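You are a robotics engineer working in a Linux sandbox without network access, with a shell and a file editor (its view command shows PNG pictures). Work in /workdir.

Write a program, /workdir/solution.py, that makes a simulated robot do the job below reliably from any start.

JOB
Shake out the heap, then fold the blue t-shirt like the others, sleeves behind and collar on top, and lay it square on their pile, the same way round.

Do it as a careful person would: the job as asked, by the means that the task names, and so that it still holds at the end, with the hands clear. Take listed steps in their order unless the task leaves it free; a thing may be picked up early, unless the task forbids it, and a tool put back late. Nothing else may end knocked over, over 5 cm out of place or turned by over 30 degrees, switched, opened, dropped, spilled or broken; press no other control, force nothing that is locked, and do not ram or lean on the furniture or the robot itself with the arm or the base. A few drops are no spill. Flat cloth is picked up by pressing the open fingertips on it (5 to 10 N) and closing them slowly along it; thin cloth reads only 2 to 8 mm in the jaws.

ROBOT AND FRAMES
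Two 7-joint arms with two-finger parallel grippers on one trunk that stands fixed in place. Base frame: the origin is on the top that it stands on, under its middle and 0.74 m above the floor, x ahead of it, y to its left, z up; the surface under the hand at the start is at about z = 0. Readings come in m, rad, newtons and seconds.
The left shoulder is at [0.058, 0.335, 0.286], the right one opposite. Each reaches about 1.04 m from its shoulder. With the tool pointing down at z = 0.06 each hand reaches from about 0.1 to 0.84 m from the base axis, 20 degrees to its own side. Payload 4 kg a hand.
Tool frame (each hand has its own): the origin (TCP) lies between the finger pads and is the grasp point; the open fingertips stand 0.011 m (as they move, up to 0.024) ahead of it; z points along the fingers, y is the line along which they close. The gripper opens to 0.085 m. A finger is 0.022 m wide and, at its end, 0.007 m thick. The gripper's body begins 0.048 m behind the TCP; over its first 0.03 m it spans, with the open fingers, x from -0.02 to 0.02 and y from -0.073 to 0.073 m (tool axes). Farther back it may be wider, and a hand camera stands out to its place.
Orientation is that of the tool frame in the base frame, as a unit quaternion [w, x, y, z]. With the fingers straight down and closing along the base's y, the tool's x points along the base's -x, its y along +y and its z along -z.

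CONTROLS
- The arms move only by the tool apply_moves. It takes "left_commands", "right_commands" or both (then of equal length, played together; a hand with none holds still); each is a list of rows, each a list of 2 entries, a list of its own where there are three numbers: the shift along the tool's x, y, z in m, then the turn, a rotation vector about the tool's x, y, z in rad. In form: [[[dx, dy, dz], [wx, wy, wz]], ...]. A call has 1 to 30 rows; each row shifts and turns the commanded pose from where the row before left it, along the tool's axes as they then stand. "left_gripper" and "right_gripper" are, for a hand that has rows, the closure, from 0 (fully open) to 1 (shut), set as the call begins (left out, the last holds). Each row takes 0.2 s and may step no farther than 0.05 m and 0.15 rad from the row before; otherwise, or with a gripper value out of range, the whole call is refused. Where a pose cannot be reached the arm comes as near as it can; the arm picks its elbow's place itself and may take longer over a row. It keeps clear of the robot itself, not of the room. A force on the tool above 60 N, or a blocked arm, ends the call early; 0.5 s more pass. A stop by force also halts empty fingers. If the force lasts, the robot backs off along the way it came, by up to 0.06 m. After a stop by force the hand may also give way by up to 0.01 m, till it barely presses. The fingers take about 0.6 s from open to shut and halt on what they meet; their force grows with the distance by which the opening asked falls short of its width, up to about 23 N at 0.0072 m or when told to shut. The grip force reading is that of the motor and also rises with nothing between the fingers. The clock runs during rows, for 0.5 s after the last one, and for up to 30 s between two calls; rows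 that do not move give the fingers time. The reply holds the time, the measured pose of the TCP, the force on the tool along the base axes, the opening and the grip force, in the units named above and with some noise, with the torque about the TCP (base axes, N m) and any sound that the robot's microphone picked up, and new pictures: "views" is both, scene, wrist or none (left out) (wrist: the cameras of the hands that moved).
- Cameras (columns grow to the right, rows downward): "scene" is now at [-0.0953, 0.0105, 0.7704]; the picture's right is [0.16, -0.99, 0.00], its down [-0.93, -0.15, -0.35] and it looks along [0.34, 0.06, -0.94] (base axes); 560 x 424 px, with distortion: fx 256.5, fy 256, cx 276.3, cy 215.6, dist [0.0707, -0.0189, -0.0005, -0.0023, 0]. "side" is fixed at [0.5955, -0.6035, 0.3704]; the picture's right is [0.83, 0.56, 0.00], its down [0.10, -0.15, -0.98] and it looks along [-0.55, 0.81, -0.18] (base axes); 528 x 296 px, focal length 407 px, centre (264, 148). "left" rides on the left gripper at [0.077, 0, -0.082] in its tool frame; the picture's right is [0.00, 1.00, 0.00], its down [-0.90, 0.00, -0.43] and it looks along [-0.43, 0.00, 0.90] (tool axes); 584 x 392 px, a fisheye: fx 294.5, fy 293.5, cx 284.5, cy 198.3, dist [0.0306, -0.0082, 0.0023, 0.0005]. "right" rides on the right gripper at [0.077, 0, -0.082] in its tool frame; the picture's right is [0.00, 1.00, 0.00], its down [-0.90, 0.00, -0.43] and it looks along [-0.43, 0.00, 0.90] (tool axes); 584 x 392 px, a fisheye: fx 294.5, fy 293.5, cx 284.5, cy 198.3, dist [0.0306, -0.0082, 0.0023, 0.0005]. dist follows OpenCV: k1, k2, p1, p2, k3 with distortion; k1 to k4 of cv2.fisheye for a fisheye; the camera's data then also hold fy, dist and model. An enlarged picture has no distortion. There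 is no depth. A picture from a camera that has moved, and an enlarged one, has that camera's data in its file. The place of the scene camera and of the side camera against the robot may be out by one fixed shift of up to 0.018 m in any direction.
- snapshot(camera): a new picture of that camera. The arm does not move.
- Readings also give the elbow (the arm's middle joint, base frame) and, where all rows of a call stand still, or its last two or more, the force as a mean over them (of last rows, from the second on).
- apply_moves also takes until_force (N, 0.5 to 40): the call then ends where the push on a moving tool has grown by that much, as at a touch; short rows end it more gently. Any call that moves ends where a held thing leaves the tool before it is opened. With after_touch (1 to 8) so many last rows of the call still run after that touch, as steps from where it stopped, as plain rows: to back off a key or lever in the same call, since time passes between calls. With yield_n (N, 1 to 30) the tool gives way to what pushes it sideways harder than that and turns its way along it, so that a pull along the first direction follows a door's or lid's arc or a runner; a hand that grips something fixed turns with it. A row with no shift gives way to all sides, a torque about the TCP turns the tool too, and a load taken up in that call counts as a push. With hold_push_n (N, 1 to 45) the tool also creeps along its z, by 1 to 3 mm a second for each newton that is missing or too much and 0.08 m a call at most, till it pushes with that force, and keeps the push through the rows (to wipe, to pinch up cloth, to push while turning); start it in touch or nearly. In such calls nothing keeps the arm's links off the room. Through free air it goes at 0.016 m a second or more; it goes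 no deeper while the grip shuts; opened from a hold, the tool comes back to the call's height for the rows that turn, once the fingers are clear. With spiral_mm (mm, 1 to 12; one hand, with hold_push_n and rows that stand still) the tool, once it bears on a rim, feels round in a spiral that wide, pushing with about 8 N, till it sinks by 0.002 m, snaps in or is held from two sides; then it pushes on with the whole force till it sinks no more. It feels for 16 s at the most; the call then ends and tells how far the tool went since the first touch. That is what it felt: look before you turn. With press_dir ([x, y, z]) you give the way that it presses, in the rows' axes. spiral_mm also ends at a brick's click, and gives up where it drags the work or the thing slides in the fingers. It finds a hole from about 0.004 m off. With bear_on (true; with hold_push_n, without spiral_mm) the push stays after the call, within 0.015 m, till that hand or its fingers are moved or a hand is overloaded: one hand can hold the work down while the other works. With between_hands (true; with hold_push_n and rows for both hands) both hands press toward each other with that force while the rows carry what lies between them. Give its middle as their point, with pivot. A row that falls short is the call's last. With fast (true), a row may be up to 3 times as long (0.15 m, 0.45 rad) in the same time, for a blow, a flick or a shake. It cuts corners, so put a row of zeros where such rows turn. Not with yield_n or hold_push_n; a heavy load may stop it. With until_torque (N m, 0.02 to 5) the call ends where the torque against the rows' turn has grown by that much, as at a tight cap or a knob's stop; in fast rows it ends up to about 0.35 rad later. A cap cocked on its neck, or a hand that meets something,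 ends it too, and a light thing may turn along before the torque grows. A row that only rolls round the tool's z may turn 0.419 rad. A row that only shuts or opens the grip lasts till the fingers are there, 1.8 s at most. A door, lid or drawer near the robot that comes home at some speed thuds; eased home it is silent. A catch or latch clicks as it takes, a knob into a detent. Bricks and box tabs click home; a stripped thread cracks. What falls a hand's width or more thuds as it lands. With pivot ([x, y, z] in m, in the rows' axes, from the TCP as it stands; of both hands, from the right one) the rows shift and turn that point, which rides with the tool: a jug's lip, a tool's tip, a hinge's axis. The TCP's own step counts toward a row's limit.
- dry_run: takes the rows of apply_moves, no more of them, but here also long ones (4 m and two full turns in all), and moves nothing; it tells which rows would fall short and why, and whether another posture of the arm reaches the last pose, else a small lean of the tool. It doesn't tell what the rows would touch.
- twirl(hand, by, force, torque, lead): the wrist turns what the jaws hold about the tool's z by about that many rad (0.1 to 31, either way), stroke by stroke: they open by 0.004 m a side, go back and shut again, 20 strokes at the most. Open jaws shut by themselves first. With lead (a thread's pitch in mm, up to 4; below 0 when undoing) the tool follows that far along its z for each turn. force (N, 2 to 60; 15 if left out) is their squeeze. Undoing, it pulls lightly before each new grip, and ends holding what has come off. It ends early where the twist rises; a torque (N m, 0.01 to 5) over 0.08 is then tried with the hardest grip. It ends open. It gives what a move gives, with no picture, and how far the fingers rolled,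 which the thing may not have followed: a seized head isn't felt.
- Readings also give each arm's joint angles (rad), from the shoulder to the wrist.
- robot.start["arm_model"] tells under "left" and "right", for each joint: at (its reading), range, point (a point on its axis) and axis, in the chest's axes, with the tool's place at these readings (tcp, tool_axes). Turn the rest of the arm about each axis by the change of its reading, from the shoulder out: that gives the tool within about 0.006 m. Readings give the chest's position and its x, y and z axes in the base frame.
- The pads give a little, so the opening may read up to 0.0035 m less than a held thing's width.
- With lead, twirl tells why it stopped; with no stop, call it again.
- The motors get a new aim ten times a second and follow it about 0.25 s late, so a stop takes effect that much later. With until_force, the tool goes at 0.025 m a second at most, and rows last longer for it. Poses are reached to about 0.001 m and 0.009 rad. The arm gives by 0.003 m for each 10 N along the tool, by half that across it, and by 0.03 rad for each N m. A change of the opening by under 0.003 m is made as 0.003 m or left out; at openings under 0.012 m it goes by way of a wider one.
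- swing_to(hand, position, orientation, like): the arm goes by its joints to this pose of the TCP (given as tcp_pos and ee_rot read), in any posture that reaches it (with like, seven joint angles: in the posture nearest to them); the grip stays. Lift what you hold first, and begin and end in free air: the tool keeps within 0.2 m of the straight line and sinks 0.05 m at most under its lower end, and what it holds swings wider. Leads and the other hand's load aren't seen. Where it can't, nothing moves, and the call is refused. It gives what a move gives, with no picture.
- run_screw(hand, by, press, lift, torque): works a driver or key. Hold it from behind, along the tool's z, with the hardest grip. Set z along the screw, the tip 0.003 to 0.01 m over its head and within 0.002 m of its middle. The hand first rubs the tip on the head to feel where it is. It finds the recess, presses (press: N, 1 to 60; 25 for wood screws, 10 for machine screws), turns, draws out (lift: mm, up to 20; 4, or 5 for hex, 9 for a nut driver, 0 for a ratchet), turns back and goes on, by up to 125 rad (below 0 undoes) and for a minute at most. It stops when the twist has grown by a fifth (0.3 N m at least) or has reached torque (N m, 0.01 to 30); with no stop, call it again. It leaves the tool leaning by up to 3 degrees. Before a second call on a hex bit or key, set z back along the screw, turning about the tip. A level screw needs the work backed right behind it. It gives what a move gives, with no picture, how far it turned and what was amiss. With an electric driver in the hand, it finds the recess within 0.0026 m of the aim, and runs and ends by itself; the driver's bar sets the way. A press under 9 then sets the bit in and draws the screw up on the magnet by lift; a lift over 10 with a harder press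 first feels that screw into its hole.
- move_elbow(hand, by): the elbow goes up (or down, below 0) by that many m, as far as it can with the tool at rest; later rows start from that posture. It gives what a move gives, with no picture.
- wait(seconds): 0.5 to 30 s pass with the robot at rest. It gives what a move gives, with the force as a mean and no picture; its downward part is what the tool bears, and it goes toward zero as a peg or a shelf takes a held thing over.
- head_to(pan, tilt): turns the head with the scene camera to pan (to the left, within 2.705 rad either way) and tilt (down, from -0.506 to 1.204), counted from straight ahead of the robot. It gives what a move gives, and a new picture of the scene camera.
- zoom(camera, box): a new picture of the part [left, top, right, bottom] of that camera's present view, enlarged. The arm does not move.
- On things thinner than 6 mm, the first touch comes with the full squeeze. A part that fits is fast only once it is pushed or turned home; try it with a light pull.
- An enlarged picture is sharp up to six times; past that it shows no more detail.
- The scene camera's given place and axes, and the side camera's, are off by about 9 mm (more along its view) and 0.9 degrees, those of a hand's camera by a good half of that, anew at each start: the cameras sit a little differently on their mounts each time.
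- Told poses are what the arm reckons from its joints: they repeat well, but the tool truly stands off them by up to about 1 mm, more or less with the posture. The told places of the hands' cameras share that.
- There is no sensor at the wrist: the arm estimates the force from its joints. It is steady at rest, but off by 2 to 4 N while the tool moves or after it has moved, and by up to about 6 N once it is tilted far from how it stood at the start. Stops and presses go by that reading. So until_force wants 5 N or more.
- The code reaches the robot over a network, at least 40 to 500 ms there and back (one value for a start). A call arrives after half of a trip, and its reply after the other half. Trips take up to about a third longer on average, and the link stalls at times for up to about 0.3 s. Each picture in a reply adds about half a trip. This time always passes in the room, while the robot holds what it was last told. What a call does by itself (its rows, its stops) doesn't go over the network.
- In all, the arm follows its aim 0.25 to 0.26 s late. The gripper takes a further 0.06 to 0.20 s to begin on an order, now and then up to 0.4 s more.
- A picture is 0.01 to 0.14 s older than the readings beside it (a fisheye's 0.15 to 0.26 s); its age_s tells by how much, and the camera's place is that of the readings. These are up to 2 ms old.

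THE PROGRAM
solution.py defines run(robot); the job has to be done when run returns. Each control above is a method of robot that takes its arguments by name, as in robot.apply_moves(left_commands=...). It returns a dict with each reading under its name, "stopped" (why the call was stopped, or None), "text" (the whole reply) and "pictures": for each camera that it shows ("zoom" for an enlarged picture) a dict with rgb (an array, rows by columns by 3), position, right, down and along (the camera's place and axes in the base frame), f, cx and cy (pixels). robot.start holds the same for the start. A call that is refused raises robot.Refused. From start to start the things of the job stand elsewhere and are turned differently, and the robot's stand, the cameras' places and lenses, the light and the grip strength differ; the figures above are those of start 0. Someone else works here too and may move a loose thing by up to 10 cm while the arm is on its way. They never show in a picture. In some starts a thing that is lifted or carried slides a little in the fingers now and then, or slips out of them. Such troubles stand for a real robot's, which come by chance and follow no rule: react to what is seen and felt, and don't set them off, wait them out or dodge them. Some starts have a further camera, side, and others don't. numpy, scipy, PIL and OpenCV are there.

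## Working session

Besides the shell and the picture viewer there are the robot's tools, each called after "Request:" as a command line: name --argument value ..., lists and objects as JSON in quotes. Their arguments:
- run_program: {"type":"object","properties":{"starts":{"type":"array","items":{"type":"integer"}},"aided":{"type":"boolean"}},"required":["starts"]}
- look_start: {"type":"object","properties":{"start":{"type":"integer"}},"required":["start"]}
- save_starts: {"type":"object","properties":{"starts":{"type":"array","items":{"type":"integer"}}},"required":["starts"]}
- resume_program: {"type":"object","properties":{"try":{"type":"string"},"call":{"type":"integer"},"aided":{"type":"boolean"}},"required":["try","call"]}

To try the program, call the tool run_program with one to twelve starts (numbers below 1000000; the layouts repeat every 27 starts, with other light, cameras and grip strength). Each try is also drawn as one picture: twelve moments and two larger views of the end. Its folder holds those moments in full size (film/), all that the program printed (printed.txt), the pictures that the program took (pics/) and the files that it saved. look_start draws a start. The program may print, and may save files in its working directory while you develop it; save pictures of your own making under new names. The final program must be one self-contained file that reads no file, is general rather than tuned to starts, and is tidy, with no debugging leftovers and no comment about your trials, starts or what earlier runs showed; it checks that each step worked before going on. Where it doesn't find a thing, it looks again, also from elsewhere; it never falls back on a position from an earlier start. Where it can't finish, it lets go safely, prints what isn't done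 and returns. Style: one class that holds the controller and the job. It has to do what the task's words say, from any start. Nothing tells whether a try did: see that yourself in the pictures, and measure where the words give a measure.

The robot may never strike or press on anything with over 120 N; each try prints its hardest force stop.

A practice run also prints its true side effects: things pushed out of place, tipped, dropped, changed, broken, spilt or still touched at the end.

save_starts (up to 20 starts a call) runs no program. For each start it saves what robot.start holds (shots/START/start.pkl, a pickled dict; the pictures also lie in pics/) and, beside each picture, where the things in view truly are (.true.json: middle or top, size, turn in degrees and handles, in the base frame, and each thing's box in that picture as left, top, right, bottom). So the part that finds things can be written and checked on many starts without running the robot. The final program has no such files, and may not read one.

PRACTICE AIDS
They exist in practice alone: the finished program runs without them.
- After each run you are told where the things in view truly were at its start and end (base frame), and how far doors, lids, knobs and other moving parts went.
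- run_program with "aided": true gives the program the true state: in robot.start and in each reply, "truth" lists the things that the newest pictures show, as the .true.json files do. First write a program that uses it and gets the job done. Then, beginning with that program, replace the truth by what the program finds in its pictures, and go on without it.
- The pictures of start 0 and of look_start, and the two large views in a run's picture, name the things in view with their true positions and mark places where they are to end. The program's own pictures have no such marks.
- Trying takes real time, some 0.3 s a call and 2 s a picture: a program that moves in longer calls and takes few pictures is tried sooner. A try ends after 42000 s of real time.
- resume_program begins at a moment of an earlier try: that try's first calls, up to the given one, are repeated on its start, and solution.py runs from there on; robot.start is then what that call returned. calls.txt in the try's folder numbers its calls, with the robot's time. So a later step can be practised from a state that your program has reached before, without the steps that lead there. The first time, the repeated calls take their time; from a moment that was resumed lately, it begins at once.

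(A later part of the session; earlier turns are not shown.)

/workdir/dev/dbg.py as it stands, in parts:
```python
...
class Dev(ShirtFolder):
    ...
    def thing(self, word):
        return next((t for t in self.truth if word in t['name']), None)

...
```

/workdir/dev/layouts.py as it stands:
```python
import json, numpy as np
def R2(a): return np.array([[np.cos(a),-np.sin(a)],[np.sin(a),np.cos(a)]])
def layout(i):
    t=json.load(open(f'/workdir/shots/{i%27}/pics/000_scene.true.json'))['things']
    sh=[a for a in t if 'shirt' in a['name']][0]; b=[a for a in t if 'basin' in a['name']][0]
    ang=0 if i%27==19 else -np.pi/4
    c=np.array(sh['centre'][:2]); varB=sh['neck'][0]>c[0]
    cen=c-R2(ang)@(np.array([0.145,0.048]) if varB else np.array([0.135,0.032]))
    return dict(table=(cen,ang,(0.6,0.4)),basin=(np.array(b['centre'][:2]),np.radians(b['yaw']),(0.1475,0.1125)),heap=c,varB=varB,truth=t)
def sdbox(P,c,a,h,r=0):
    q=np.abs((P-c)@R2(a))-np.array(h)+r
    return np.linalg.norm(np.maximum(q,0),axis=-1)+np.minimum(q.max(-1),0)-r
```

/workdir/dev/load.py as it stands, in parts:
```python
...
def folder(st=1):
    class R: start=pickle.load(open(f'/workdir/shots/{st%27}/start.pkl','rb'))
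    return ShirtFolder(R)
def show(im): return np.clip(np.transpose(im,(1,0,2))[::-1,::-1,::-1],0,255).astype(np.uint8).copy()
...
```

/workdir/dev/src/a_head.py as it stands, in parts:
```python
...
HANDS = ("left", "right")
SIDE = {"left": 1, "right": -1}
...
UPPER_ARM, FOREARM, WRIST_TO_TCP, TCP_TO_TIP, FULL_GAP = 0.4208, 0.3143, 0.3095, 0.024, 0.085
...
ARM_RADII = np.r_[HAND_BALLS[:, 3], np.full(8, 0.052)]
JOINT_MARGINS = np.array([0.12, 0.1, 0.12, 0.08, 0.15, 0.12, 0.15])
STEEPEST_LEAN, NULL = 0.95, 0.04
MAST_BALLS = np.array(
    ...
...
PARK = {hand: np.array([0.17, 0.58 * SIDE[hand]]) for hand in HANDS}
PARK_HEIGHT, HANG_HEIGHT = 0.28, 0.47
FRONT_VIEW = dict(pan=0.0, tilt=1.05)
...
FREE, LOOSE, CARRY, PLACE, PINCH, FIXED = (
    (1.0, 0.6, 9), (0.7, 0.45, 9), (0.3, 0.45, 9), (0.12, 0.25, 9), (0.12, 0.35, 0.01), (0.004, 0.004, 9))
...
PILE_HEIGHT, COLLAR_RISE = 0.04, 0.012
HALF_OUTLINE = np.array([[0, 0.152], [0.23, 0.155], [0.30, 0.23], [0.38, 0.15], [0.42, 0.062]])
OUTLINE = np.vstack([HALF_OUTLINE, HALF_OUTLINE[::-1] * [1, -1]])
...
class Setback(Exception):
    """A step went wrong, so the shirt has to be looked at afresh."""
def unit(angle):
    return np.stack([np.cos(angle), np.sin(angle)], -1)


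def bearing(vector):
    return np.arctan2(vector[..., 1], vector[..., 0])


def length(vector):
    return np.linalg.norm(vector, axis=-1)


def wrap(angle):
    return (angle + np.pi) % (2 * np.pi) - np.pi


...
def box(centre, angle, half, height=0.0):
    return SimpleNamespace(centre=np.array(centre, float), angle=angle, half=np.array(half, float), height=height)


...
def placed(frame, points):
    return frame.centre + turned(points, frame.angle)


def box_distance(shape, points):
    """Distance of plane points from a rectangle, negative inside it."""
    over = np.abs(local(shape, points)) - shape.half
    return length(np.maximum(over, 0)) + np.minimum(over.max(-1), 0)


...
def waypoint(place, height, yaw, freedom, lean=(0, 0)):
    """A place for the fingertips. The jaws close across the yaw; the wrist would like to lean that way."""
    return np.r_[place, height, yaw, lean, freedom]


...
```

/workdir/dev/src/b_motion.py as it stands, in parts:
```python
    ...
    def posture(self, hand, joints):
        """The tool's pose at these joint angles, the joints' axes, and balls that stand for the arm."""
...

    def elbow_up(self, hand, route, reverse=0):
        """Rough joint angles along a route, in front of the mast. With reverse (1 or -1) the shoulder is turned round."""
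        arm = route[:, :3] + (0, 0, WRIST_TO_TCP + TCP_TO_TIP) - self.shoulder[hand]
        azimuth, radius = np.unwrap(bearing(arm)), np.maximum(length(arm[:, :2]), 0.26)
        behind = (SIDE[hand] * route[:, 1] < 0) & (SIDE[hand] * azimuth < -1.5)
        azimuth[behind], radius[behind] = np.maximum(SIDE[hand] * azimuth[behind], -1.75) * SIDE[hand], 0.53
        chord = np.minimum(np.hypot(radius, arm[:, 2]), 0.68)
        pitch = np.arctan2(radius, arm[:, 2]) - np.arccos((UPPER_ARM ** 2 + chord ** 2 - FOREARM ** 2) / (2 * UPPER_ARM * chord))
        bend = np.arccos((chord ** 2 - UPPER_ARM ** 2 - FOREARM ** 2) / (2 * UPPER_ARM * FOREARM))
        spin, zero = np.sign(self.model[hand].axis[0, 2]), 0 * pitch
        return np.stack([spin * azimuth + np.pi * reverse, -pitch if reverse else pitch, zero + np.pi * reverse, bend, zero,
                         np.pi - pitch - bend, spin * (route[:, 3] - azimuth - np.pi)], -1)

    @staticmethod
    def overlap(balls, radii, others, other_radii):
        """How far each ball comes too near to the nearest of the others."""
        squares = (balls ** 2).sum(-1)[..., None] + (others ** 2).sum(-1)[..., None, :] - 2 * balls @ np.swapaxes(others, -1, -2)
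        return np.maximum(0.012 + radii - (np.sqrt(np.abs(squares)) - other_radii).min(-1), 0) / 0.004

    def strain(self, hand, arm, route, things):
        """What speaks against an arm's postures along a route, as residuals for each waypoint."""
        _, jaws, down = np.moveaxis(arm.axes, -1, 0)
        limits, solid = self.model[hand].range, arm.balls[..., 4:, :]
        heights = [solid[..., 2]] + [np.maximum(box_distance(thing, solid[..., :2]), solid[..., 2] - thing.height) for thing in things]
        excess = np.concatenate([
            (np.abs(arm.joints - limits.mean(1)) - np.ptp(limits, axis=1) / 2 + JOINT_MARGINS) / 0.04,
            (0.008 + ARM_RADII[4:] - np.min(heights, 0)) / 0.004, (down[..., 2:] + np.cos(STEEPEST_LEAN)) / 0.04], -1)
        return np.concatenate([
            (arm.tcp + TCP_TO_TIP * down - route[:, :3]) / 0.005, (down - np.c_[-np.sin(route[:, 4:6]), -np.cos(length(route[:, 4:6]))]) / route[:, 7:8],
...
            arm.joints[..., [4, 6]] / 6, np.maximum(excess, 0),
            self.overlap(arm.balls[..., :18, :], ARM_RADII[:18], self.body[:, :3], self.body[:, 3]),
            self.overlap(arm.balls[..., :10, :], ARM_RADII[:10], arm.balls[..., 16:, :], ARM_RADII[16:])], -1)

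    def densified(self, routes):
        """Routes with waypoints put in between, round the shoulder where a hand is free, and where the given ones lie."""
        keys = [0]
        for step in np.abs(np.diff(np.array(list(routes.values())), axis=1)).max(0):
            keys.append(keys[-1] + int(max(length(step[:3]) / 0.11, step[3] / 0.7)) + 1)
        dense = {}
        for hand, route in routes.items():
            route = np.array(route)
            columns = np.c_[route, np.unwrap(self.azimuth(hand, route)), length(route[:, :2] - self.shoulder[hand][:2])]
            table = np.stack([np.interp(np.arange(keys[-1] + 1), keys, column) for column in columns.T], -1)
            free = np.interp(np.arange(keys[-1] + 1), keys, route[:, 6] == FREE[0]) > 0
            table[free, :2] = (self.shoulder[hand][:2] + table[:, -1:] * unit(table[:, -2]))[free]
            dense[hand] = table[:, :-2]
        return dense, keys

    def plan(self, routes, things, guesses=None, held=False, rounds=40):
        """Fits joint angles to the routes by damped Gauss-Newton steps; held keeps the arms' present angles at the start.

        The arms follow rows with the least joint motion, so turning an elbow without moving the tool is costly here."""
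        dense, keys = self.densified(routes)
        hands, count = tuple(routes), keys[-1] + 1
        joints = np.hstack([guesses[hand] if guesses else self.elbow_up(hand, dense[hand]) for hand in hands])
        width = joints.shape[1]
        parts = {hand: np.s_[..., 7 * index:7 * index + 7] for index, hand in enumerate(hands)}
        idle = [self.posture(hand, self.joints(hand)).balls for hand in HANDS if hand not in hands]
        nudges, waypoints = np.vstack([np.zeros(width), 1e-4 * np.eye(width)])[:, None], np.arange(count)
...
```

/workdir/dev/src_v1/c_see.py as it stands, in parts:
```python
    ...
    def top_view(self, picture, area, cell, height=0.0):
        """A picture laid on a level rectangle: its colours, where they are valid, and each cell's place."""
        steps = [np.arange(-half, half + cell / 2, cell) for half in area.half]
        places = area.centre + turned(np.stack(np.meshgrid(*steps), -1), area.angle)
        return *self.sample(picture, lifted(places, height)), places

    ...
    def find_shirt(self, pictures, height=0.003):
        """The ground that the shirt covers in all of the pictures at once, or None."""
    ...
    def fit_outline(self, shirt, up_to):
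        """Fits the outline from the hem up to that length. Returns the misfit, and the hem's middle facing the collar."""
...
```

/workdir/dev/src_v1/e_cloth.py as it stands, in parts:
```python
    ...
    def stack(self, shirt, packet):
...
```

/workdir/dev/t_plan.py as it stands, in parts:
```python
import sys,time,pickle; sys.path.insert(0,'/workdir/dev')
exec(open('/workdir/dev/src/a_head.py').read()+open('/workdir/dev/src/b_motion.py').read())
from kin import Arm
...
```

View /tmp/a.png

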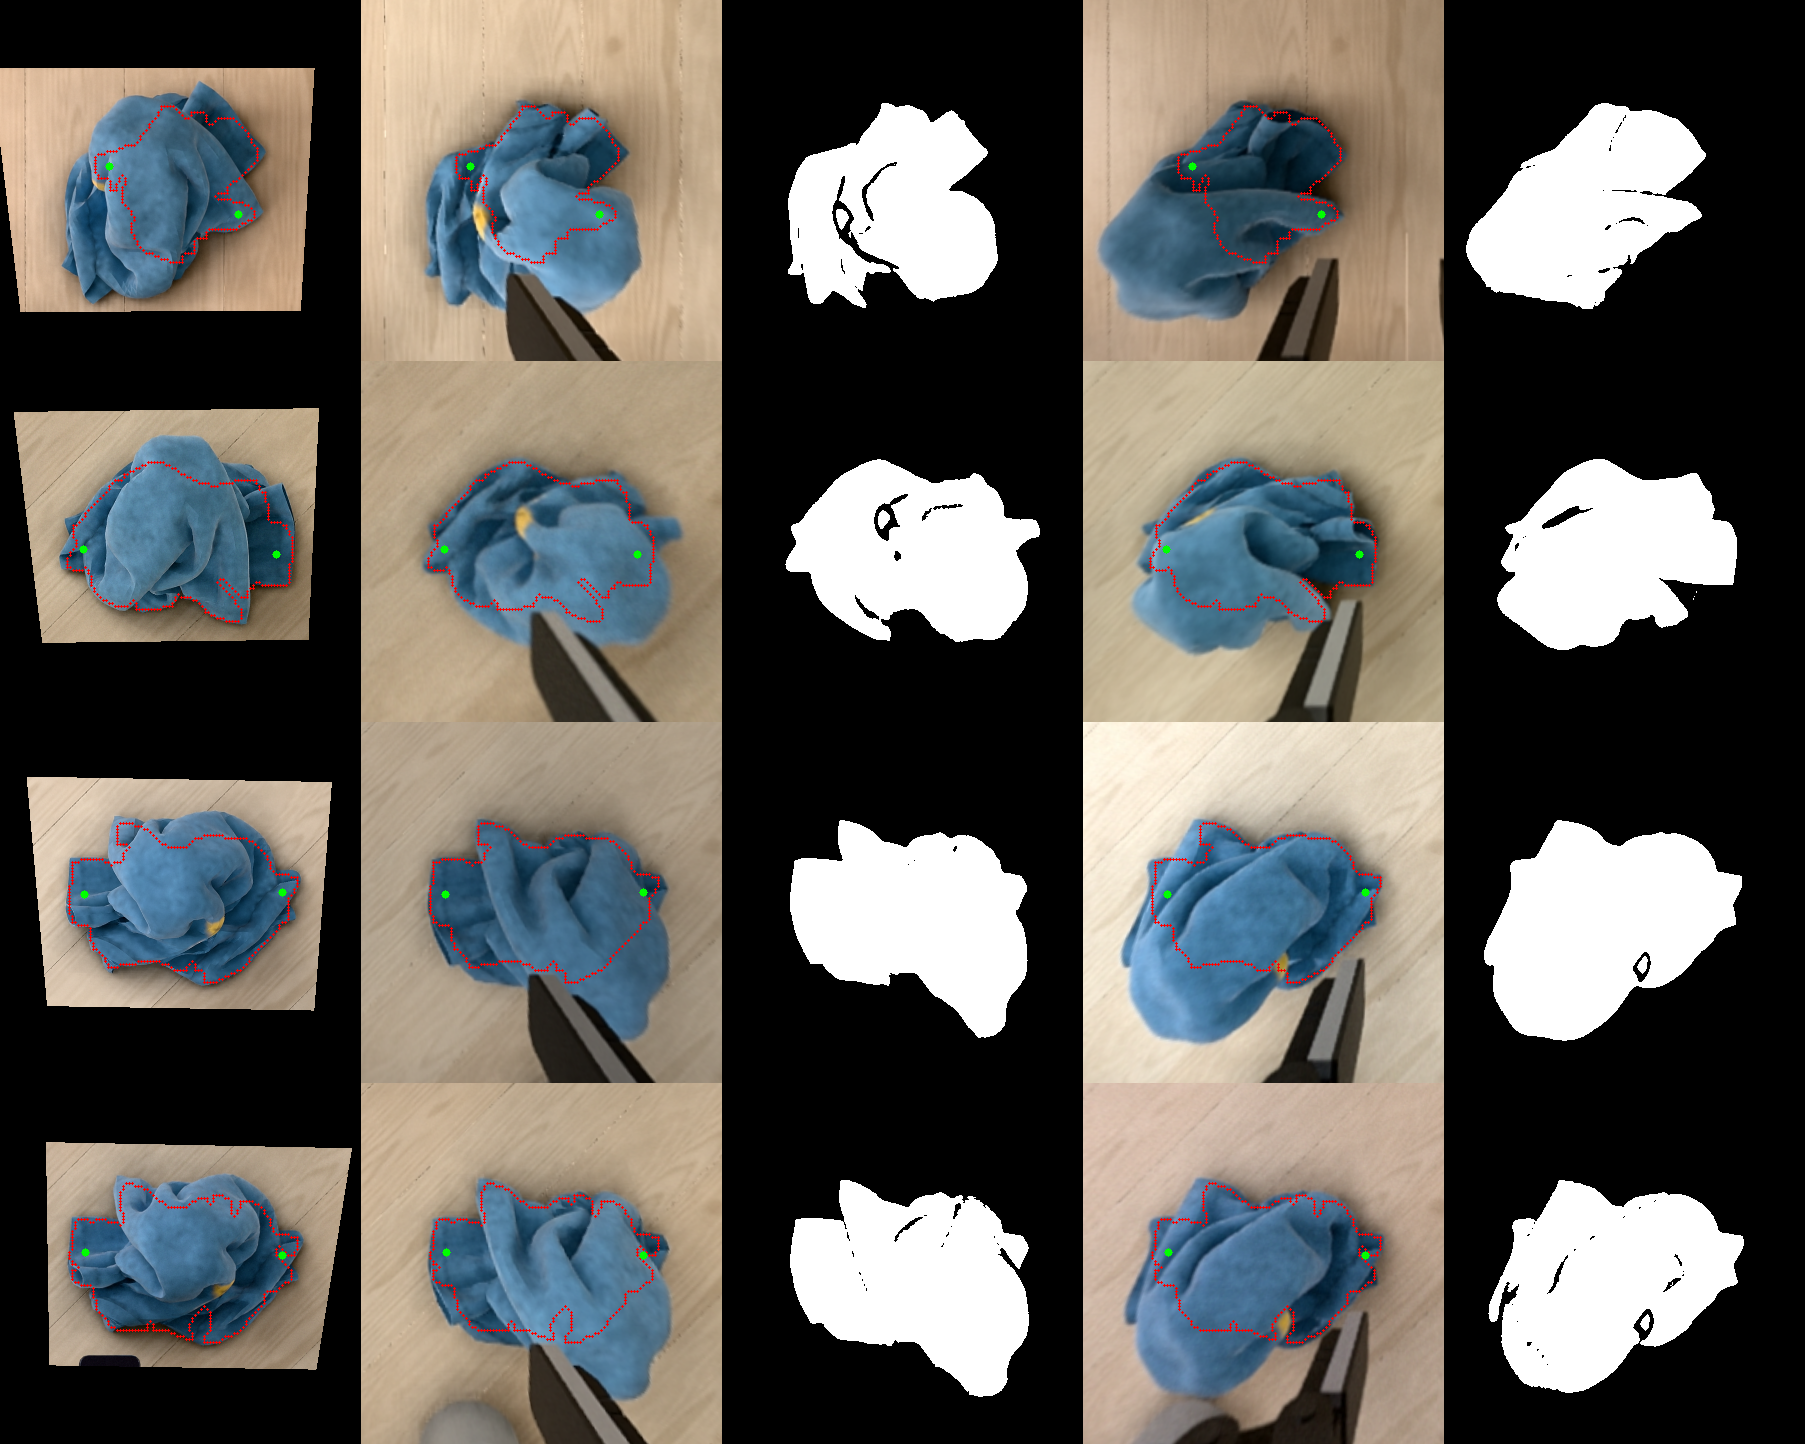

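```bash
cd /workdir/dev; python3 - <<'E'
s=open('src/b_motion.py').read()
a=s.index("    def elbow_up(")
b=s.index("    @staticmethod\n    def overlap")
s=s[:a]+'''    def elbow_up(self, hand, route):
        """Rough joint angles along a route, with the tool upright and the arm in front of the mast."""
        arm = route[:, :3] + (0, 0, WRIST_TO_TCP + TCP_TO_TIP) - self.shoulder[hand]
        azimuth, radius = np.unwrap(bearing(arm)), np.maximum(length(arm[:, :2]), 0.26)
        behind = (SIDE[hand] * route[:, 1] < 0) & (SIDE[hand] * azimuth < -1.5)
        azimuth[behind], radius[behind] = np.maximum(SIDE[hand] * azimuth[behind], -1.75) * SIDE[hand], 0.53
        chord = np.minimum(np.hypot(radius, arm[:, 2]), 0.68)
        pitch = np.arctan2(radius, arm[:, 2]) - np.arccos((UPPER_ARM ** 2 + chord ** 2 - FOREARM ** 2) / (2 * UPPER_ARM * chord))
        bend = np.arccos((chord ** 2 - UPPER_ARM ** 2 - FOREARM ** 2) / (2 * UPPER_ARM * FOREARM))
        spin, zero = np.sign(self.model[hand].axis[0, 2]), 0 * pitch
        return np.stack([spin * azimuth, pitch, zero, bend, zero, np.pi - pitch - bend, spin * (route[:, 3] - azimuth - np.pi)], -1)

'''+s[b:]
a=s.index("    def strain(")
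s=s[:a]+'''    def strain(self, hand, arm, route, things):
        """What speaks against an arm's postures along a route, as residuals for each waypoint."""
        _, jaws, down = np.moveaxis(arm.axes, -1, 0)
        limits, solid = self.model[hand].range, arm.balls[..., 4:, :]
        heights = [solid[..., 2]] + [np.maximum(box_distance(thing, solid[..., :2]), solid[..., 2] - thing.height) for thing in things]
        excess = np.concatenate([
            (np.abs(arm.joints - limits.mean(1)) - np.ptp(limits, axis=1) / 2 + JOINT_MARGINS) / 0.04,
            (0.008 + ARM_RADII[4:] - np.min(heights, 0)) / 0.004, (down[..., 2:] + np.cos(STEEPEST_LEAN)) / 0.04], -1)
        return np.concatenate([
            (arm.tcp + TCP_TO_TIP * down - route[:, :3]) / 0.005,
            (down + np.c_[np.sin(route[:, 4:6]), np.cos(length(route[:, 4:6]))]) / route[:, 7:8],
            wrap(bearing(jaws) - np.pi / 2 - route[:, 3])[..., None] / route[:, 6:7], jaws[..., 2:] / route[:, 8:9],
            arm.joints[..., [4, 6]] / 6, np.maximum(excess, 0),
            self.overlap(arm.balls[..., :18, :], ARM_RADII[:18], self.body[:, :3], self.body[:, 3]),
            self.overlap(arm.balls[..., :10, :], ARM_RADII[:10], arm.balls[..., 16:, :], ARM_RADII[16:])], -1)

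    def draft(self, routes, onward=False):
        """A rough plan, with more waypoints between the given ones. Onward ones start from the arms' present postures."""
        keys = [0]
        for step in np.abs(np.diff(np.array(list(routes.values())), axis=1)).max(0):
            keys.append(keys[-1] + int(max(length(step[:3]) / 0.11, step[3] / 0.7)) + 1)
        plan = SimpleNamespace(hands=tuple(routes), keys=keys, onward=onward, routes={}, arms={})
        for hand, route in routes.items():
            route, column = np.array(route), self.shoulder[hand][:2]
            table = np.c_[route, np.unwrap(self.azimuth(hand, route)), length(route[:, :2] - column), route[:, 6] == FREE[0]]
            *dense, azimuth, radius, free = (np.interp(np.arange(keys[-1] + 1), keys, entry) for entry in table.T)
            plan.routes[hand] = dense = np.transpose(dense)
            dense[free > 0, :2] = (column + radius[:, None] * unit(azimuth))[free > 0]
            joints = self.elbow_up(hand, dense)
            if onward:
                joints[:, 1] *= np.sign(np.cos(self.joints(hand)[2]))
                joints += self.joints(hand) - joints[0]
            plan.arms[hand] = self.posture(hand, joints)
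        return plan

    def refine(self, plan, things, rounds):
        """Fits a plan's joint angles to its routes by damped Gauss-Newton steps.

        The arms follow rows with the least joint motion, so swinging an elbow round under a still tool is costly here."""
        joints = np.hstack([plan.arms[hand].joints for hand in plan.hands])
        count, width = joints.shape
        parts = {hand: slice(7 * index, 7 * index + 7) for index, hand in enumerate(plan.hands)}
        idle = [self.posture(hand, self.joints(hand)).balls for hand in HANDS if hand not in parts]
        nudges, index = np.vstack([np.zeros(width), 1e-4 * np.eye(width)])[:, None], np.arange(count)

        def judge(candidate):
            arms = {hand: self.posture(hand, (candidate + nudges)[..., part]) for hand, part in parts.items()}
            one, other = [arm.balls for arm in arms.values()] + idle
            terms = np.concatenate([self.strain(hand, arm, plan.routes[hand], things) for hand, arm in arms.items()]
                                   + [self.overlap(one, ARM_RADII, other, ARM_RADII)], -1)
            stiffness = np.tile(np.eye(width) / 0.5 ** 2, (count - 1, 1, 1))
            for hand, arm in arms.items():
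                points, hinges = ((entry[0, 1:] + entry[0, :-1]) / 2 for entry in (arm.points, arm.hinges))
                swing = np.linalg.svd(np.concatenate([np.cross(hinges, points), hinges], -1))[0][..., -1] / 0.04
                stiffness[:, parts[hand], parts[hand]] += swing[:, None] * swing[..., None]
            steps = np.diff(candidate, axis=0)
            pulls = np.einsum("nij,nj->ni", stiffness, steps)
            return (terms[0] ** 2).sum() + (pulls * steps).sum(), terms, stiffness, pulls

        best, damping = judge(joints), 100.0
        for _ in range(rounds):
            cost, terms, stiffness, pulls = best
            slopes = (terms[1:] - terms[0]) / 1e-4
            normal = np.zeros((count, width, count, width))
            normal[index, :, index] = np.einsum("inm,jnm->nij", slopes, slopes) + damping * np.eye(width)
            normal[0, :, 0] += 1e9 * plan.onward * np.eye(width)
            for first, second in itertools.product((0, 1), repeat=2):
                normal[index[:-1] + first, :, index[:-1] + second] += stiffness * (-1) ** (first + second)
            gradient = np.einsum("inm,nm->ni", slopes, terms[0]) - np.diff(pulls, axis=0, prepend=0, append=0)
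            step = np.linalg.solve(normal.reshape(joints.size, -1), -gradient.ravel()).reshape(joints.shape)
            step /= np.maximum(np.abs(step).max(1, keepdims=True) / 0.4, 1)
            trial = judge(joints + step)
            if trial[0] >= cost:
                damping *= 5
                continue
            joints, best, damping = joints + step, trial, damping / 3
            if trial[0] > 0.995 * cost and damping < 10:
                break
        plan.cost, plan.strain, plan.terms = best[0], (best[1][0] ** 2).sum(-1).max(), best[1][0]
        for hand, part in parts.items():
            plan.arms[hand] = arm = self.posture(hand, joints[:, part])
            arm.tcp = plan.routes[hand][:, :3] - TCP_TO_TIP * arm.axes[..., 2]
        return plan

    def easiest(self, drafts, things):
        """The best of some drafts, refined."""
        for rounds, kept in ((8, 3), (40, 1)):
            drafts = sorted((self.refine(plan, things, rounds) for plan in drafts), key=lambda plan: plan.cost)[:kept]
        return drafts[0]

    def parked(self, hand, near=None):
        """The waypoint off to the side, with the wrist rolled as it is at the waypoint near."""
        roll = 0 if near is None else np.clip(near[3] - self.azimuth(hand, near) - np.pi, -2.6, 2.6)
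        return waypoint(PARK[hand], PARK_HEIGHT, self.azimuth(hand, PARK[hand]) + np.pi + roll, FREE)

    def drafts(self, choices, back=True, flip=np.pi):
        """Drafts from the parking places along each choice of routes, for all flips of the yaws that the wrists allow."""
        found = []
        for routes in choices:
            variants = []
            for hand, route in routes.items():
                route = np.array(route)
                roll = self.elbow_up(hand, route)[route[:, 6] < LOOSE[0], 6] * np.sign(self.model[hand].axis[0, 2])
                turns = [turn for turn in flip * np.arange(-6, 7) if np.abs(roll + turn).max() < 3.6]
                flipped = [route + turn * np.eye(9)[3] for turn in turns or [-flip * np.round(roll.mean() / flip)]]
                variants.append([[self.parked(hand, r[0]), *r] + [self.parked(hand, r[-1])] * back for r in flipped])
            found += [self.draft(dict(zip(routes, variant))) for variant in itertools.product(*variants)]
        return found

    # ---- Moving ----

    def call(self, control, **arguments):
        reply = getattr(self.robot, control)(**arguments)
        if "left_tcp_pos" in reply:
            self.state = reply
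        return reply

    def joints(self, hand):
        return np.array(self.state[hand + "_joint angles"])

    def pose(self, hand):
        return np.array(self.state[hand + "_tcp_pos"]), Rotation.from_quat(np.roll(self.state[hand + "_ee_rot"], -1))

    def here(self, hand):
        """The hand's present pose as a waypoint."""
        tcp, rotation = self.pose(hand)
        _, jaws, down = rotation.as_matrix().T
        usual = self.azimuth(hand, tcp) + np.pi + np.sign(self.model[hand].axis[0, 2]) * self.joints(hand)[4::2].sum()
        tip = tcp + TCP_TO_TIP * down
        return waypoint(tip[:2], tip[2], usual + wrap(bearing(jaws) - np.pi / 2 - usual), CARRY, np.arcsin(-down[:2]))

    def rows(self, poses, step):
        """Rows from where the hands stand through poses, a list of (TCP, rotation) for each hand."""
        rows = {hand: [] for hand in poses}
        last = {hand: self.pose(hand) for hand in poses}
        for goals in zip(*poses.values()):
            moves = {hand: (goal[0] - last[hand][0], (last[hand][1].inv() * goal[1]).as_rotvec())
                     for hand, goal in zip(poses, goals)}
            count = int(max(max(length(shift) / step, length(turn) / max(3 * step, 0.1)) for shift, turn in moves.values())) + 1
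            for hand, goal in zip(poses, goals):
                shift, turn = moves[hand]
                frames = last[hand][1] * Rotation.from_rotvec(np.arange(count)[:, None] / count * turn)
                rows[hand] += [[row.tolist(), (turn / count).tolist()] for row in frames.inv().apply(shift / count)]
                last[hand] = goal
        return rows

    def move(self, poses, step=0.049, gap=None, rest=0, **options):
        """Moves through poses after some rows of rest; gap sets the jaws as the move begins."""
        rows = self.rows(poses, step)
        rows = {hand: [[[0, 0, 0], [0, 0, 0]]] * rest + rows[hand] for hand in rows}
        if gap is not None:
            options.update({hand + "_gripper": max(1 - gap / FULL_GAP, 0) for hand in rows})
        for first in range(0, len(next(iter(rows.values()))), 30):
            reply = self.call("apply_moves", **{hand + "_commands": rows[hand][first:first + 30] for hand in rows}, **options)
            if reply["stopped"] or "out of reach" in reply["text"]:
                break
        return reply

    def shifted(self, shifts):
        """Poses for moves of the hands, by lists of shifts from where they stand."""
        return {hand: [(self.pose(hand)[0] + shift, self.pose(hand)[1]) for shift in shifts[hand]] for hand in shifts}

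    @staticmethod
    def stretch_of(plan, first, last):
        """A plan's poses from its waypoint first to its waypoint last, forward or backward, without the first."""
        sense = 1 if last > first else -1
        span = range(plan.keys[first] + sense, plan.keys[last] + sense, sense)
        return {hand: [(arm.tcp[i], Rotation.from_matrix(arm.axes[i])) for i in span] for hand, arm in plan.arms.items()}

    def travel(self, poses, **options):
        """Moves through poses to the last one, even if something slips from the jaws or an arm lags on the way."""
        for _ in range(3):
            reply = self.move(poses, **options)
            gaps = np.max([length([tcp for tcp, _ in poses[hand]] - self.pose(hand)[0]) for hand in poses], 0)
            if gaps[-1] < 0.015 and not reply["stopped"]:
                return reply
            if reply["stopped"] and "left the tool" not in reply["stopped"]:
                break
            poses = {hand: poses[hand][min(gaps.argmin() + 1, len(gaps) - 1):] for hand in poses}
        raise Setback(reply["stopped"] or "an arm fell short")

    def follow(self, plan, first, last, **options):
        return self.travel(self.stretch_of(plan, first, last), **options)

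    def swing(self, hand, arm, index=0):
        """Takes an arm by its joints to one of its planned postures."""
        orientation = np.roll(Rotation.from_matrix(arm.axes[index]).as_quat(), 1)
        return self.call("swing_to", hand=hand, position=arm.tcp[index].tolist(), orientation=orientation.tolist(),
                         like=arm.joints[index].tolist())

    def set_out(self, plan, **options):
        """Takes the parked hands to a plan's first waypoint."""
        for hand, arm in plan.arms.items():
            self.swing(hand, arm)
        return self.follow(plan, 0, 1, **options)

    def park(self):
        """Lets go, lifts the hands clear and takes them aside."""
        away = [hand for hand in HANDS if length(self.pose(hand)[0][:2] - PARK[hand]) > 0.03]
        for hand in away:
            rise = max(0.2 - self.pose(hand)[0][2], 0)
            self.move(self.shifted({hand: [(0, 0, rise)]}), gap=max(self.state[hand + "_finger_gap"], 0.03), rest=1)
        for hand in sorted(away, key=lambda hand: -SIDE[hand] * self.pose(hand)[0][1]):
            self.swing(hand, self.posture(hand, self.elbow_up(hand, np.array([self.parked(hand, self.here(hand))]))))
'''
open('src/b_motion.py','w').write(s)

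s=open('src/a_head.py').read()
s=s.replace("STEEPEST_LEAN, NULL = 0.95, 0.04","STEEPEST_LEAN = 0.95").replace("[0.17, 0.58 * SIDE[hand]]","[0.33, 0.54 * SIDE[hand]]").replace("PARK_HEIGHT, HANG_HEIGHT = 0.28, 0.47","PARK_HEIGHT, HANG_HEIGHT = 0.23, 0.47")
s=s.replace("HALF_OUTLINE = np.array([[0, 0.152], [0.23, 0.155], [0.30, 0.23], [0.38, 0.15], [0.42, 0.062]])","HALF_OUTLINE = np.array([[0, 0.154], [0.24, 0.158], [0.25, 0.195], [0.305, 0.215], [0.38, 0.165], [0.415, 0.068], [0.43, 0.05], [0.416, 0.02]])")
open('src/a_head.py','w').write(s)
E
cat > t_outline.py <<'E'
from load import *
ims=[]
for st in (28,31,32,43,51):
    f=folder(st); d=pickle.load(open(f'/workdir/runs/008_start{st}/look03.pkl','rb')); f.mount=d['mount']; f.table=d['table']; f.pile=d['pile']
    sh=f.find_shirt([d['picture']]); m,fr=f.fit_outline(sh,0.5); print(st,m,sh.share)
    col,s,pl=f.top_view(d['picture'],box(placed(fr,(0.215,0)),fr.angle,(0.24,0.24)),0.0013,0.003)
    cv2.polylines(col,[((OUTLINE+(0.025,0.24))/0.0013).astype(np.int32)],True,(255,0,0),1)
    ims.append(show(col))
cv2.imwrite('/tmp/a.png',np.hstack(ims))
E
python3 t_outline.py
```

```text
28 0.0037317194510251284 0.9962717948025698
31 0.007672147825360298 0.9408691729651054
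32 0.004154972732067108 1.0077164678581962
43 0.0036904243752360344 0.9724070504195306
51 0.004939171485602856 0.9854123607100151
```

View /tmp/a.png

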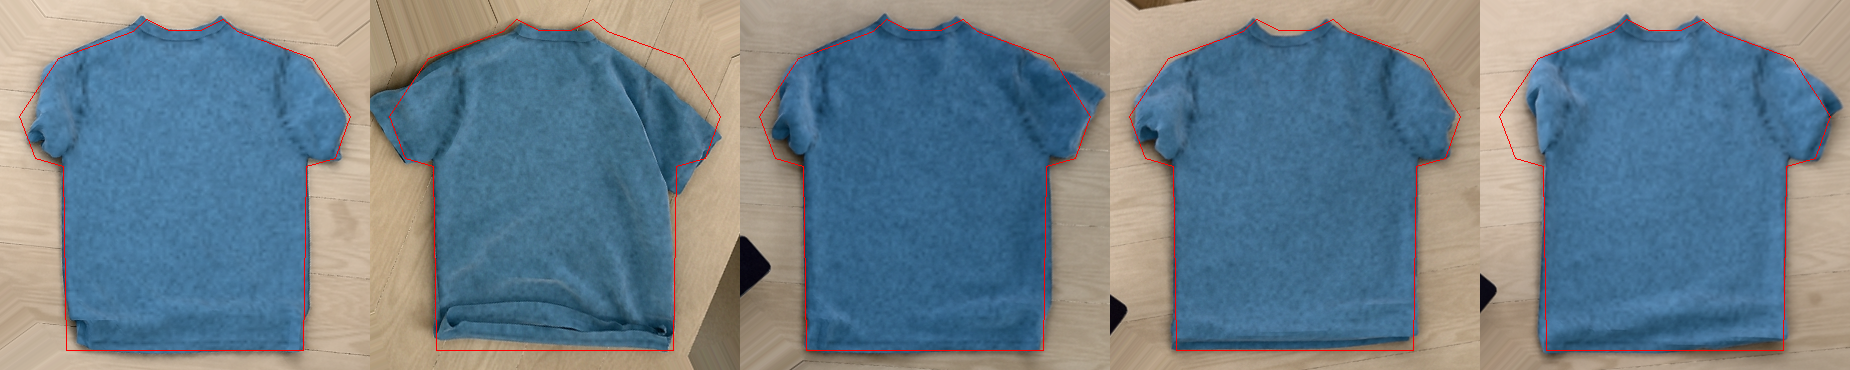

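```bash
cd /workdir/dev; ls -la . src src_v1; cat build.sh; cat src/a_head.py
```

```text
.:
total 200
drwxr-xr-x 4 agent agent 4096 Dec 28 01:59 .
drwxr-xr-x 7 agent agent 4096 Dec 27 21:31 ..
-rwxr-xr-x 1 agent agent  524 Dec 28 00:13 all2.sh
-rwxr-xr-x 1 agent agent  126 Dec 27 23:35 build.sh
-rw-r--r-- 1 agent agent 4316 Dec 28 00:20 dbg.py
-rw-r--r-- 1 agent agent 1272 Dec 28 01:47 draw.py
-rw-r--r-- 1 agent agent  747 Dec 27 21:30 e1.py
-rw-r--r-- 1 agent agent  221 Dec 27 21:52 e2.py
-rw-r--r-- 1 agent agent 5376 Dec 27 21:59 e3.py
-rw-r--r-- 1 agent agent 1179 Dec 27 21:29 geo.py
-rw-r--r-- 1 agent agent 1640 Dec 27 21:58 kin.py
-rw-r--r-- 1 agent agent  747 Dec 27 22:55 layouts.py
-rw-r--r-- 1 agent agent 1905 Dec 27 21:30 lib0.py
-rw-r--r-- 1 agent agent 3580 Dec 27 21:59 lib1.py
-rw-r--r-- 1 agent agent 1568 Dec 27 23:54 load.py
-rw-r--r-- 1 agent agent 1003 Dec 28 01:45 looks.py
-rw-r--r-- 1 agent agent 2446 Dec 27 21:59 mock0.py
-rw-r--r-- 1 agent agent  892 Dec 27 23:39 mock1.py
-rw-r--r-- 1 agent agent 4720 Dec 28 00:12 mock2.py
-rw-r--r-- 1 agent agent   19 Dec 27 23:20 piles.py
-rw-r--r-- 1 agent agent  661 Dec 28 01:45 sheet.py
drwxr-xr-x 2 agent agent 4096 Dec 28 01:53 src
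drwxr-xr-x 2 agent agent 4096 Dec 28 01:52 src_v1
-rw-r--r-- 1 agent agent  783 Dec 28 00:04 t_bas.py
-rw-r--r-- 1 agent agent  924 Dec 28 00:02 t_cal.py
-rw-r--r-- 1 agent agent 1094 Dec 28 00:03 t_cal2.py
-rw-r--r-- 1 agent agent 1016 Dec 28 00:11 t_col.py
-rw-r--r-- 1 agent agent 1963 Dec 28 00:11 t_far.py
-rw-r--r-- 1 agent agent  382 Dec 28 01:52 t_fk.py
-rw-r--r-- 1 agent agent  935 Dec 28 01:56 t_foot.py
-rw-r--r-- 1 agent agent  909 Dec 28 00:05 t_heap.py
-rw-r--r-- 1 agent agent 1000 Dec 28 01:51 t_null.py
-rw-r--r-- 1 agent agent  540 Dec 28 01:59 t_outline.py
-rw-r--r-- 1 agent agent 1463 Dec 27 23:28 t_pile.py
-rw-r--r-- 1 agent agent 1619 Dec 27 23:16 t_plan.py
-rw-r--r-- 1 agent agent 1709 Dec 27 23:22 t_room.py
-rw-r--r-- 1 agent agent  817 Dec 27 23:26 t_see.py
-rw-r--r-- 1 agent agent 2178 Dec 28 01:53 t_two.py
-rw-r--r-- 1 agent agent  753 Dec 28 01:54 t_two2.py
-rw-r--r-- 1 agent agent  295 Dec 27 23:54 t_v.py
-rw-r--r-- 1 agent agent  943 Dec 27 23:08 v1.py
-rw-r--r-- 1 agent agent  756 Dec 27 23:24 v2.py
-rw-r--r-- 1 agent agent  460 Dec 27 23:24 v3.py
-rw-r--r-- 1 agent agent 1795 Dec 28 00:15 why.py
-rw-r--r-- 1 agent agent 5047 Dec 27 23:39 x1.py
-rw-r--r-- 1 agent agent 3676 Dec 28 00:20 x2.py

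src:
total 80
drwxr-xr-x 2 agent agent  4096 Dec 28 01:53 .
drwxr-xr-x 4 agent agent  4096 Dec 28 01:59 ..
-rw-r--r-- 1 agent agent  5050 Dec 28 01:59 a_head.py
-rw-r--r-- 1 agent agent 15277 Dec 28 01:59 b_motion.py
-rw-r--r-- 1 agent agent 17395 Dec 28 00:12 c_see.py
-rw-r--r-- 1 agent agent  4049 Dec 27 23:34 d_room.py
-rw-r--r-- 1 agent agent 13499 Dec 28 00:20 e_cloth.py
-rw-r--r-- 1 agent agent  4850 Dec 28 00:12 f_job.py

src_v1:
total 80
drwxr-xr-x 2 agent agent  4096 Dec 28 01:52 .
drwxr-xr-x 4 agent agent  4096 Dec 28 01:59 ..
-rw-r--r-- 1 agent agent  4801 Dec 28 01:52 a_head.py
-rw-r--r-- 1 agent agent 13024 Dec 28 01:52 b_motion.py
-rw-r--r-- 1 agent agent 17395 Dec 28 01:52 c_see.py
-rw-r--r-- 1 agent agent  4049 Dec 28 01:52 d_room.py
-rw-r--r-- 1 agent agent 13499 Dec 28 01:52 e_cloth.py
-rw-r--r-- 1 agent agent  4850 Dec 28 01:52 f_job.py
#!/bin/bash
cd /workdir/dev; cat src/[a-f]_*.py > /workdir/solution.py
for n in "$@"; do cat $n >> /workdir/solution.py; done
"""Shakes out a heaped blue t-shirt, folds it like those on the pile and lays it on top of them."""
import itertools
from types import SimpleNamespace

import cv2
import numpy as np
from scipy.ndimage import map_coordinates
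from scipy.optimize import least_squares, minimize
from scipy.spatial.transform import Rotation

HANDS = ("left", "right")
SIDE = {"left": 1, "right": -1}

# The robot: link lengths, and balls (x, y, z, radius) that stand for its shape.
UPPER_ARM, FOREARM, WRIST_TO_TCP, TCP_TO_TIP, FULL_GAP = 0.4208, 0.3143, 0.3095, 0.024, 0.085
HAND_BALLS = np.array([
    [0, 0.015, 0.008, 0.014], [0, -0.015, 0.008, 0.014], [0, 0.024, -0.03, 0.018], [0, -0.024, -0.03, 0.018],
    [0, 0.036, -0.068, 0.026], [0, -0.036, -0.068, 0.026], [0, 0, -0.115, 0.042], [0.077, 0, -0.092, 0.03],
    [0.055, 0, -0.16, 0.04], [0, 0, -0.18, 0.046], [0, 0, -0.245, 0.046], [0, 0, -0.31, 0.055]])
ARM_RADII = np.r_[HAND_BALLS[:, 3], np.full(8, 0.052)]
JOINT_MARGINS = np.array([0.12, 0.1, 0.12, 0.08, 0.15, 0.12, 0.15])
STEEPEST_LEAN = 0.95
MAST_BALLS = np.array(
    [[0, 0, 0.02, 0.05], [0, 0, 0.07, 0.045], [0.055, 0, 0.095, 0.035], [-0.055, 0, 0.095, 0.035], [-0.09, 0, 0.8, 0.09]]
    + [[-0.17 * (z - 0.1), 0, z, 0.03] for z in np.arange(0.15, 0.73, 0.05)])
PARK = {hand: np.array([0.33, 0.54 * SIDE[hand]]) for hand in HANDS}
PARK_HEIGHT, HANG_HEIGHT = 0.23, 0.47
FRONT_VIEW = dict(pan=0.0, tilt=1.05)

# How far (rad) a waypoint lets the tool stray: in yaw, in lean, and from level fingertips.
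FREE, LOOSE, CARRY, PLACE, PINCH, FIXED = (
    (1.0, 0.6, 9), (0.7, 0.45, 9), (0.3, 0.45, 9), (0.12, 0.25, 9), (0.12, 0.35, 0.01), (0.004, 0.004, 9))

# The things. A t-shirt's outline is given as (along, across), from the middle of its hem.
BASIN_HALF, BASIN_HEIGHT = np.array([0.1475, 0.1125]), 0.085
PILE_HEIGHT, COLLAR_RISE = 0.04, 0.012
HALF_OUTLINE = np.array([[0, 0.154], [0.24, 0.158], [0.25, 0.195], [0.305, 0.215], [0.38, 0.165], [0.415, 0.068], [0.43, 0.05], [0.416, 0.02]])
OUTLINE = np.vstack([HALF_OUTLINE, HALF_OUTLINE[::-1] * [1, -1]])
SHIRT_LENGTH, HEM_WIDTH = OUTLINE[:, 0].max(), 2 * OUTLINE[0, 1]
SHIRT_AREA = cv2.contourArea(OUTLINE.astype(np.float32))
CELL = 0.003


class Unfinished(Exception):
    """The job cannot be carried on."""


class Setback(Exception):
    """A step went wrong, so the shirt has to be looked at afresh."""


def unit(angle):
    return np.stack([np.cos(angle), np.sin(angle)], -1)


def bearing(vector):
    return np.arctan2(vector[..., 1], vector[..., 0])


def length(vector):
    return np.linalg.norm(vector, axis=-1)


def wrap(angle):
    return (angle + np.pi) % (2 * np.pi) - np.pi


def turned(points, angle):
    """Plane points turned about the origin."""
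    x, y = np.moveaxis(np.asarray(points, float), -1, 0)
    return np.stack([x * np.cos(angle) - y * np.sin(angle), x * np.sin(angle) + y * np.cos(angle)], -1)


def lifted(places, height):
    return np.concatenate([places, np.full_like(places[..., :1], height)], -1)


def box(centre, angle, half, height=0.0):
    return SimpleNamespace(centre=np.array(centre, float), angle=angle, half=np.array(half, float), height=height)


def local(frame, points):
    return turned(points - frame.centre, -frame.angle)


def placed(frame, points):
    return frame.centre + turned(points, frame.angle)


def box_distance(shape, points):
    """Distance of plane points from a rectangle, negative inside it."""
    over = np.abs(local(shape, points)) - shape.half
    return length(np.maximum(over, 0)) + np.minimum(over.max(-1), 0)


def box_corners(shape):
    return placed(shape, shape.half * [[1, 1], [-1, 1], [-1, -1], [1, -1]])


def along_edges(polygon, count):
    """So many evenly spaced points round a polygon."""
    ring = np.vstack([polygon, polygon[:1]])
    run = np.r_[0, np.cumsum(length(np.diff(ring, axis=0)))]
    at = np.linspace(0, run[-1], count, endpoint=False)
    return np.stack([np.interp(at, run, ring[:, 0]), np.interp(at, run, ring[:, 1])], -1)


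def waypoint(place, height, yaw, freedom, lean=(0, 0)):
    """A place for the fingertips. The jaws close across the yaw; the wrist would like to lean that way."""
    return np.r_[place, height, yaw, lean, freedom]


class ShirtFolder:
    def __init__(self, robot):
        self.robot, self.state = robot, robot.start
        self.model = {hand: SimpleNamespace(**{key: np.array(value) for key, value in model.items()})
                      for hand, model in robot.start["arm_model"].items() if hand in HANDS}
        self.chest = np.array(robot.start["chest position"])
        self.shoulder = {hand: self.chest + np.r_[model.point[0, :2], model.point[1, 2]] for hand, model in self.model.items()}
        columns = [[*self.shoulder[hand][:2], z, 0.05 + 0.04 * z] for hand in HANDS for z in np.linspace(0.04, 0.29, 5)]
        self.body = np.vstack([MAST_BALLS, columns])
        self.mount = {camera: np.zeros(9) for camera in ("scene",) + HANDS}
        self.view = self.table = self.basin = self.basin_way = self.pile = None
        self.heaped = True
```

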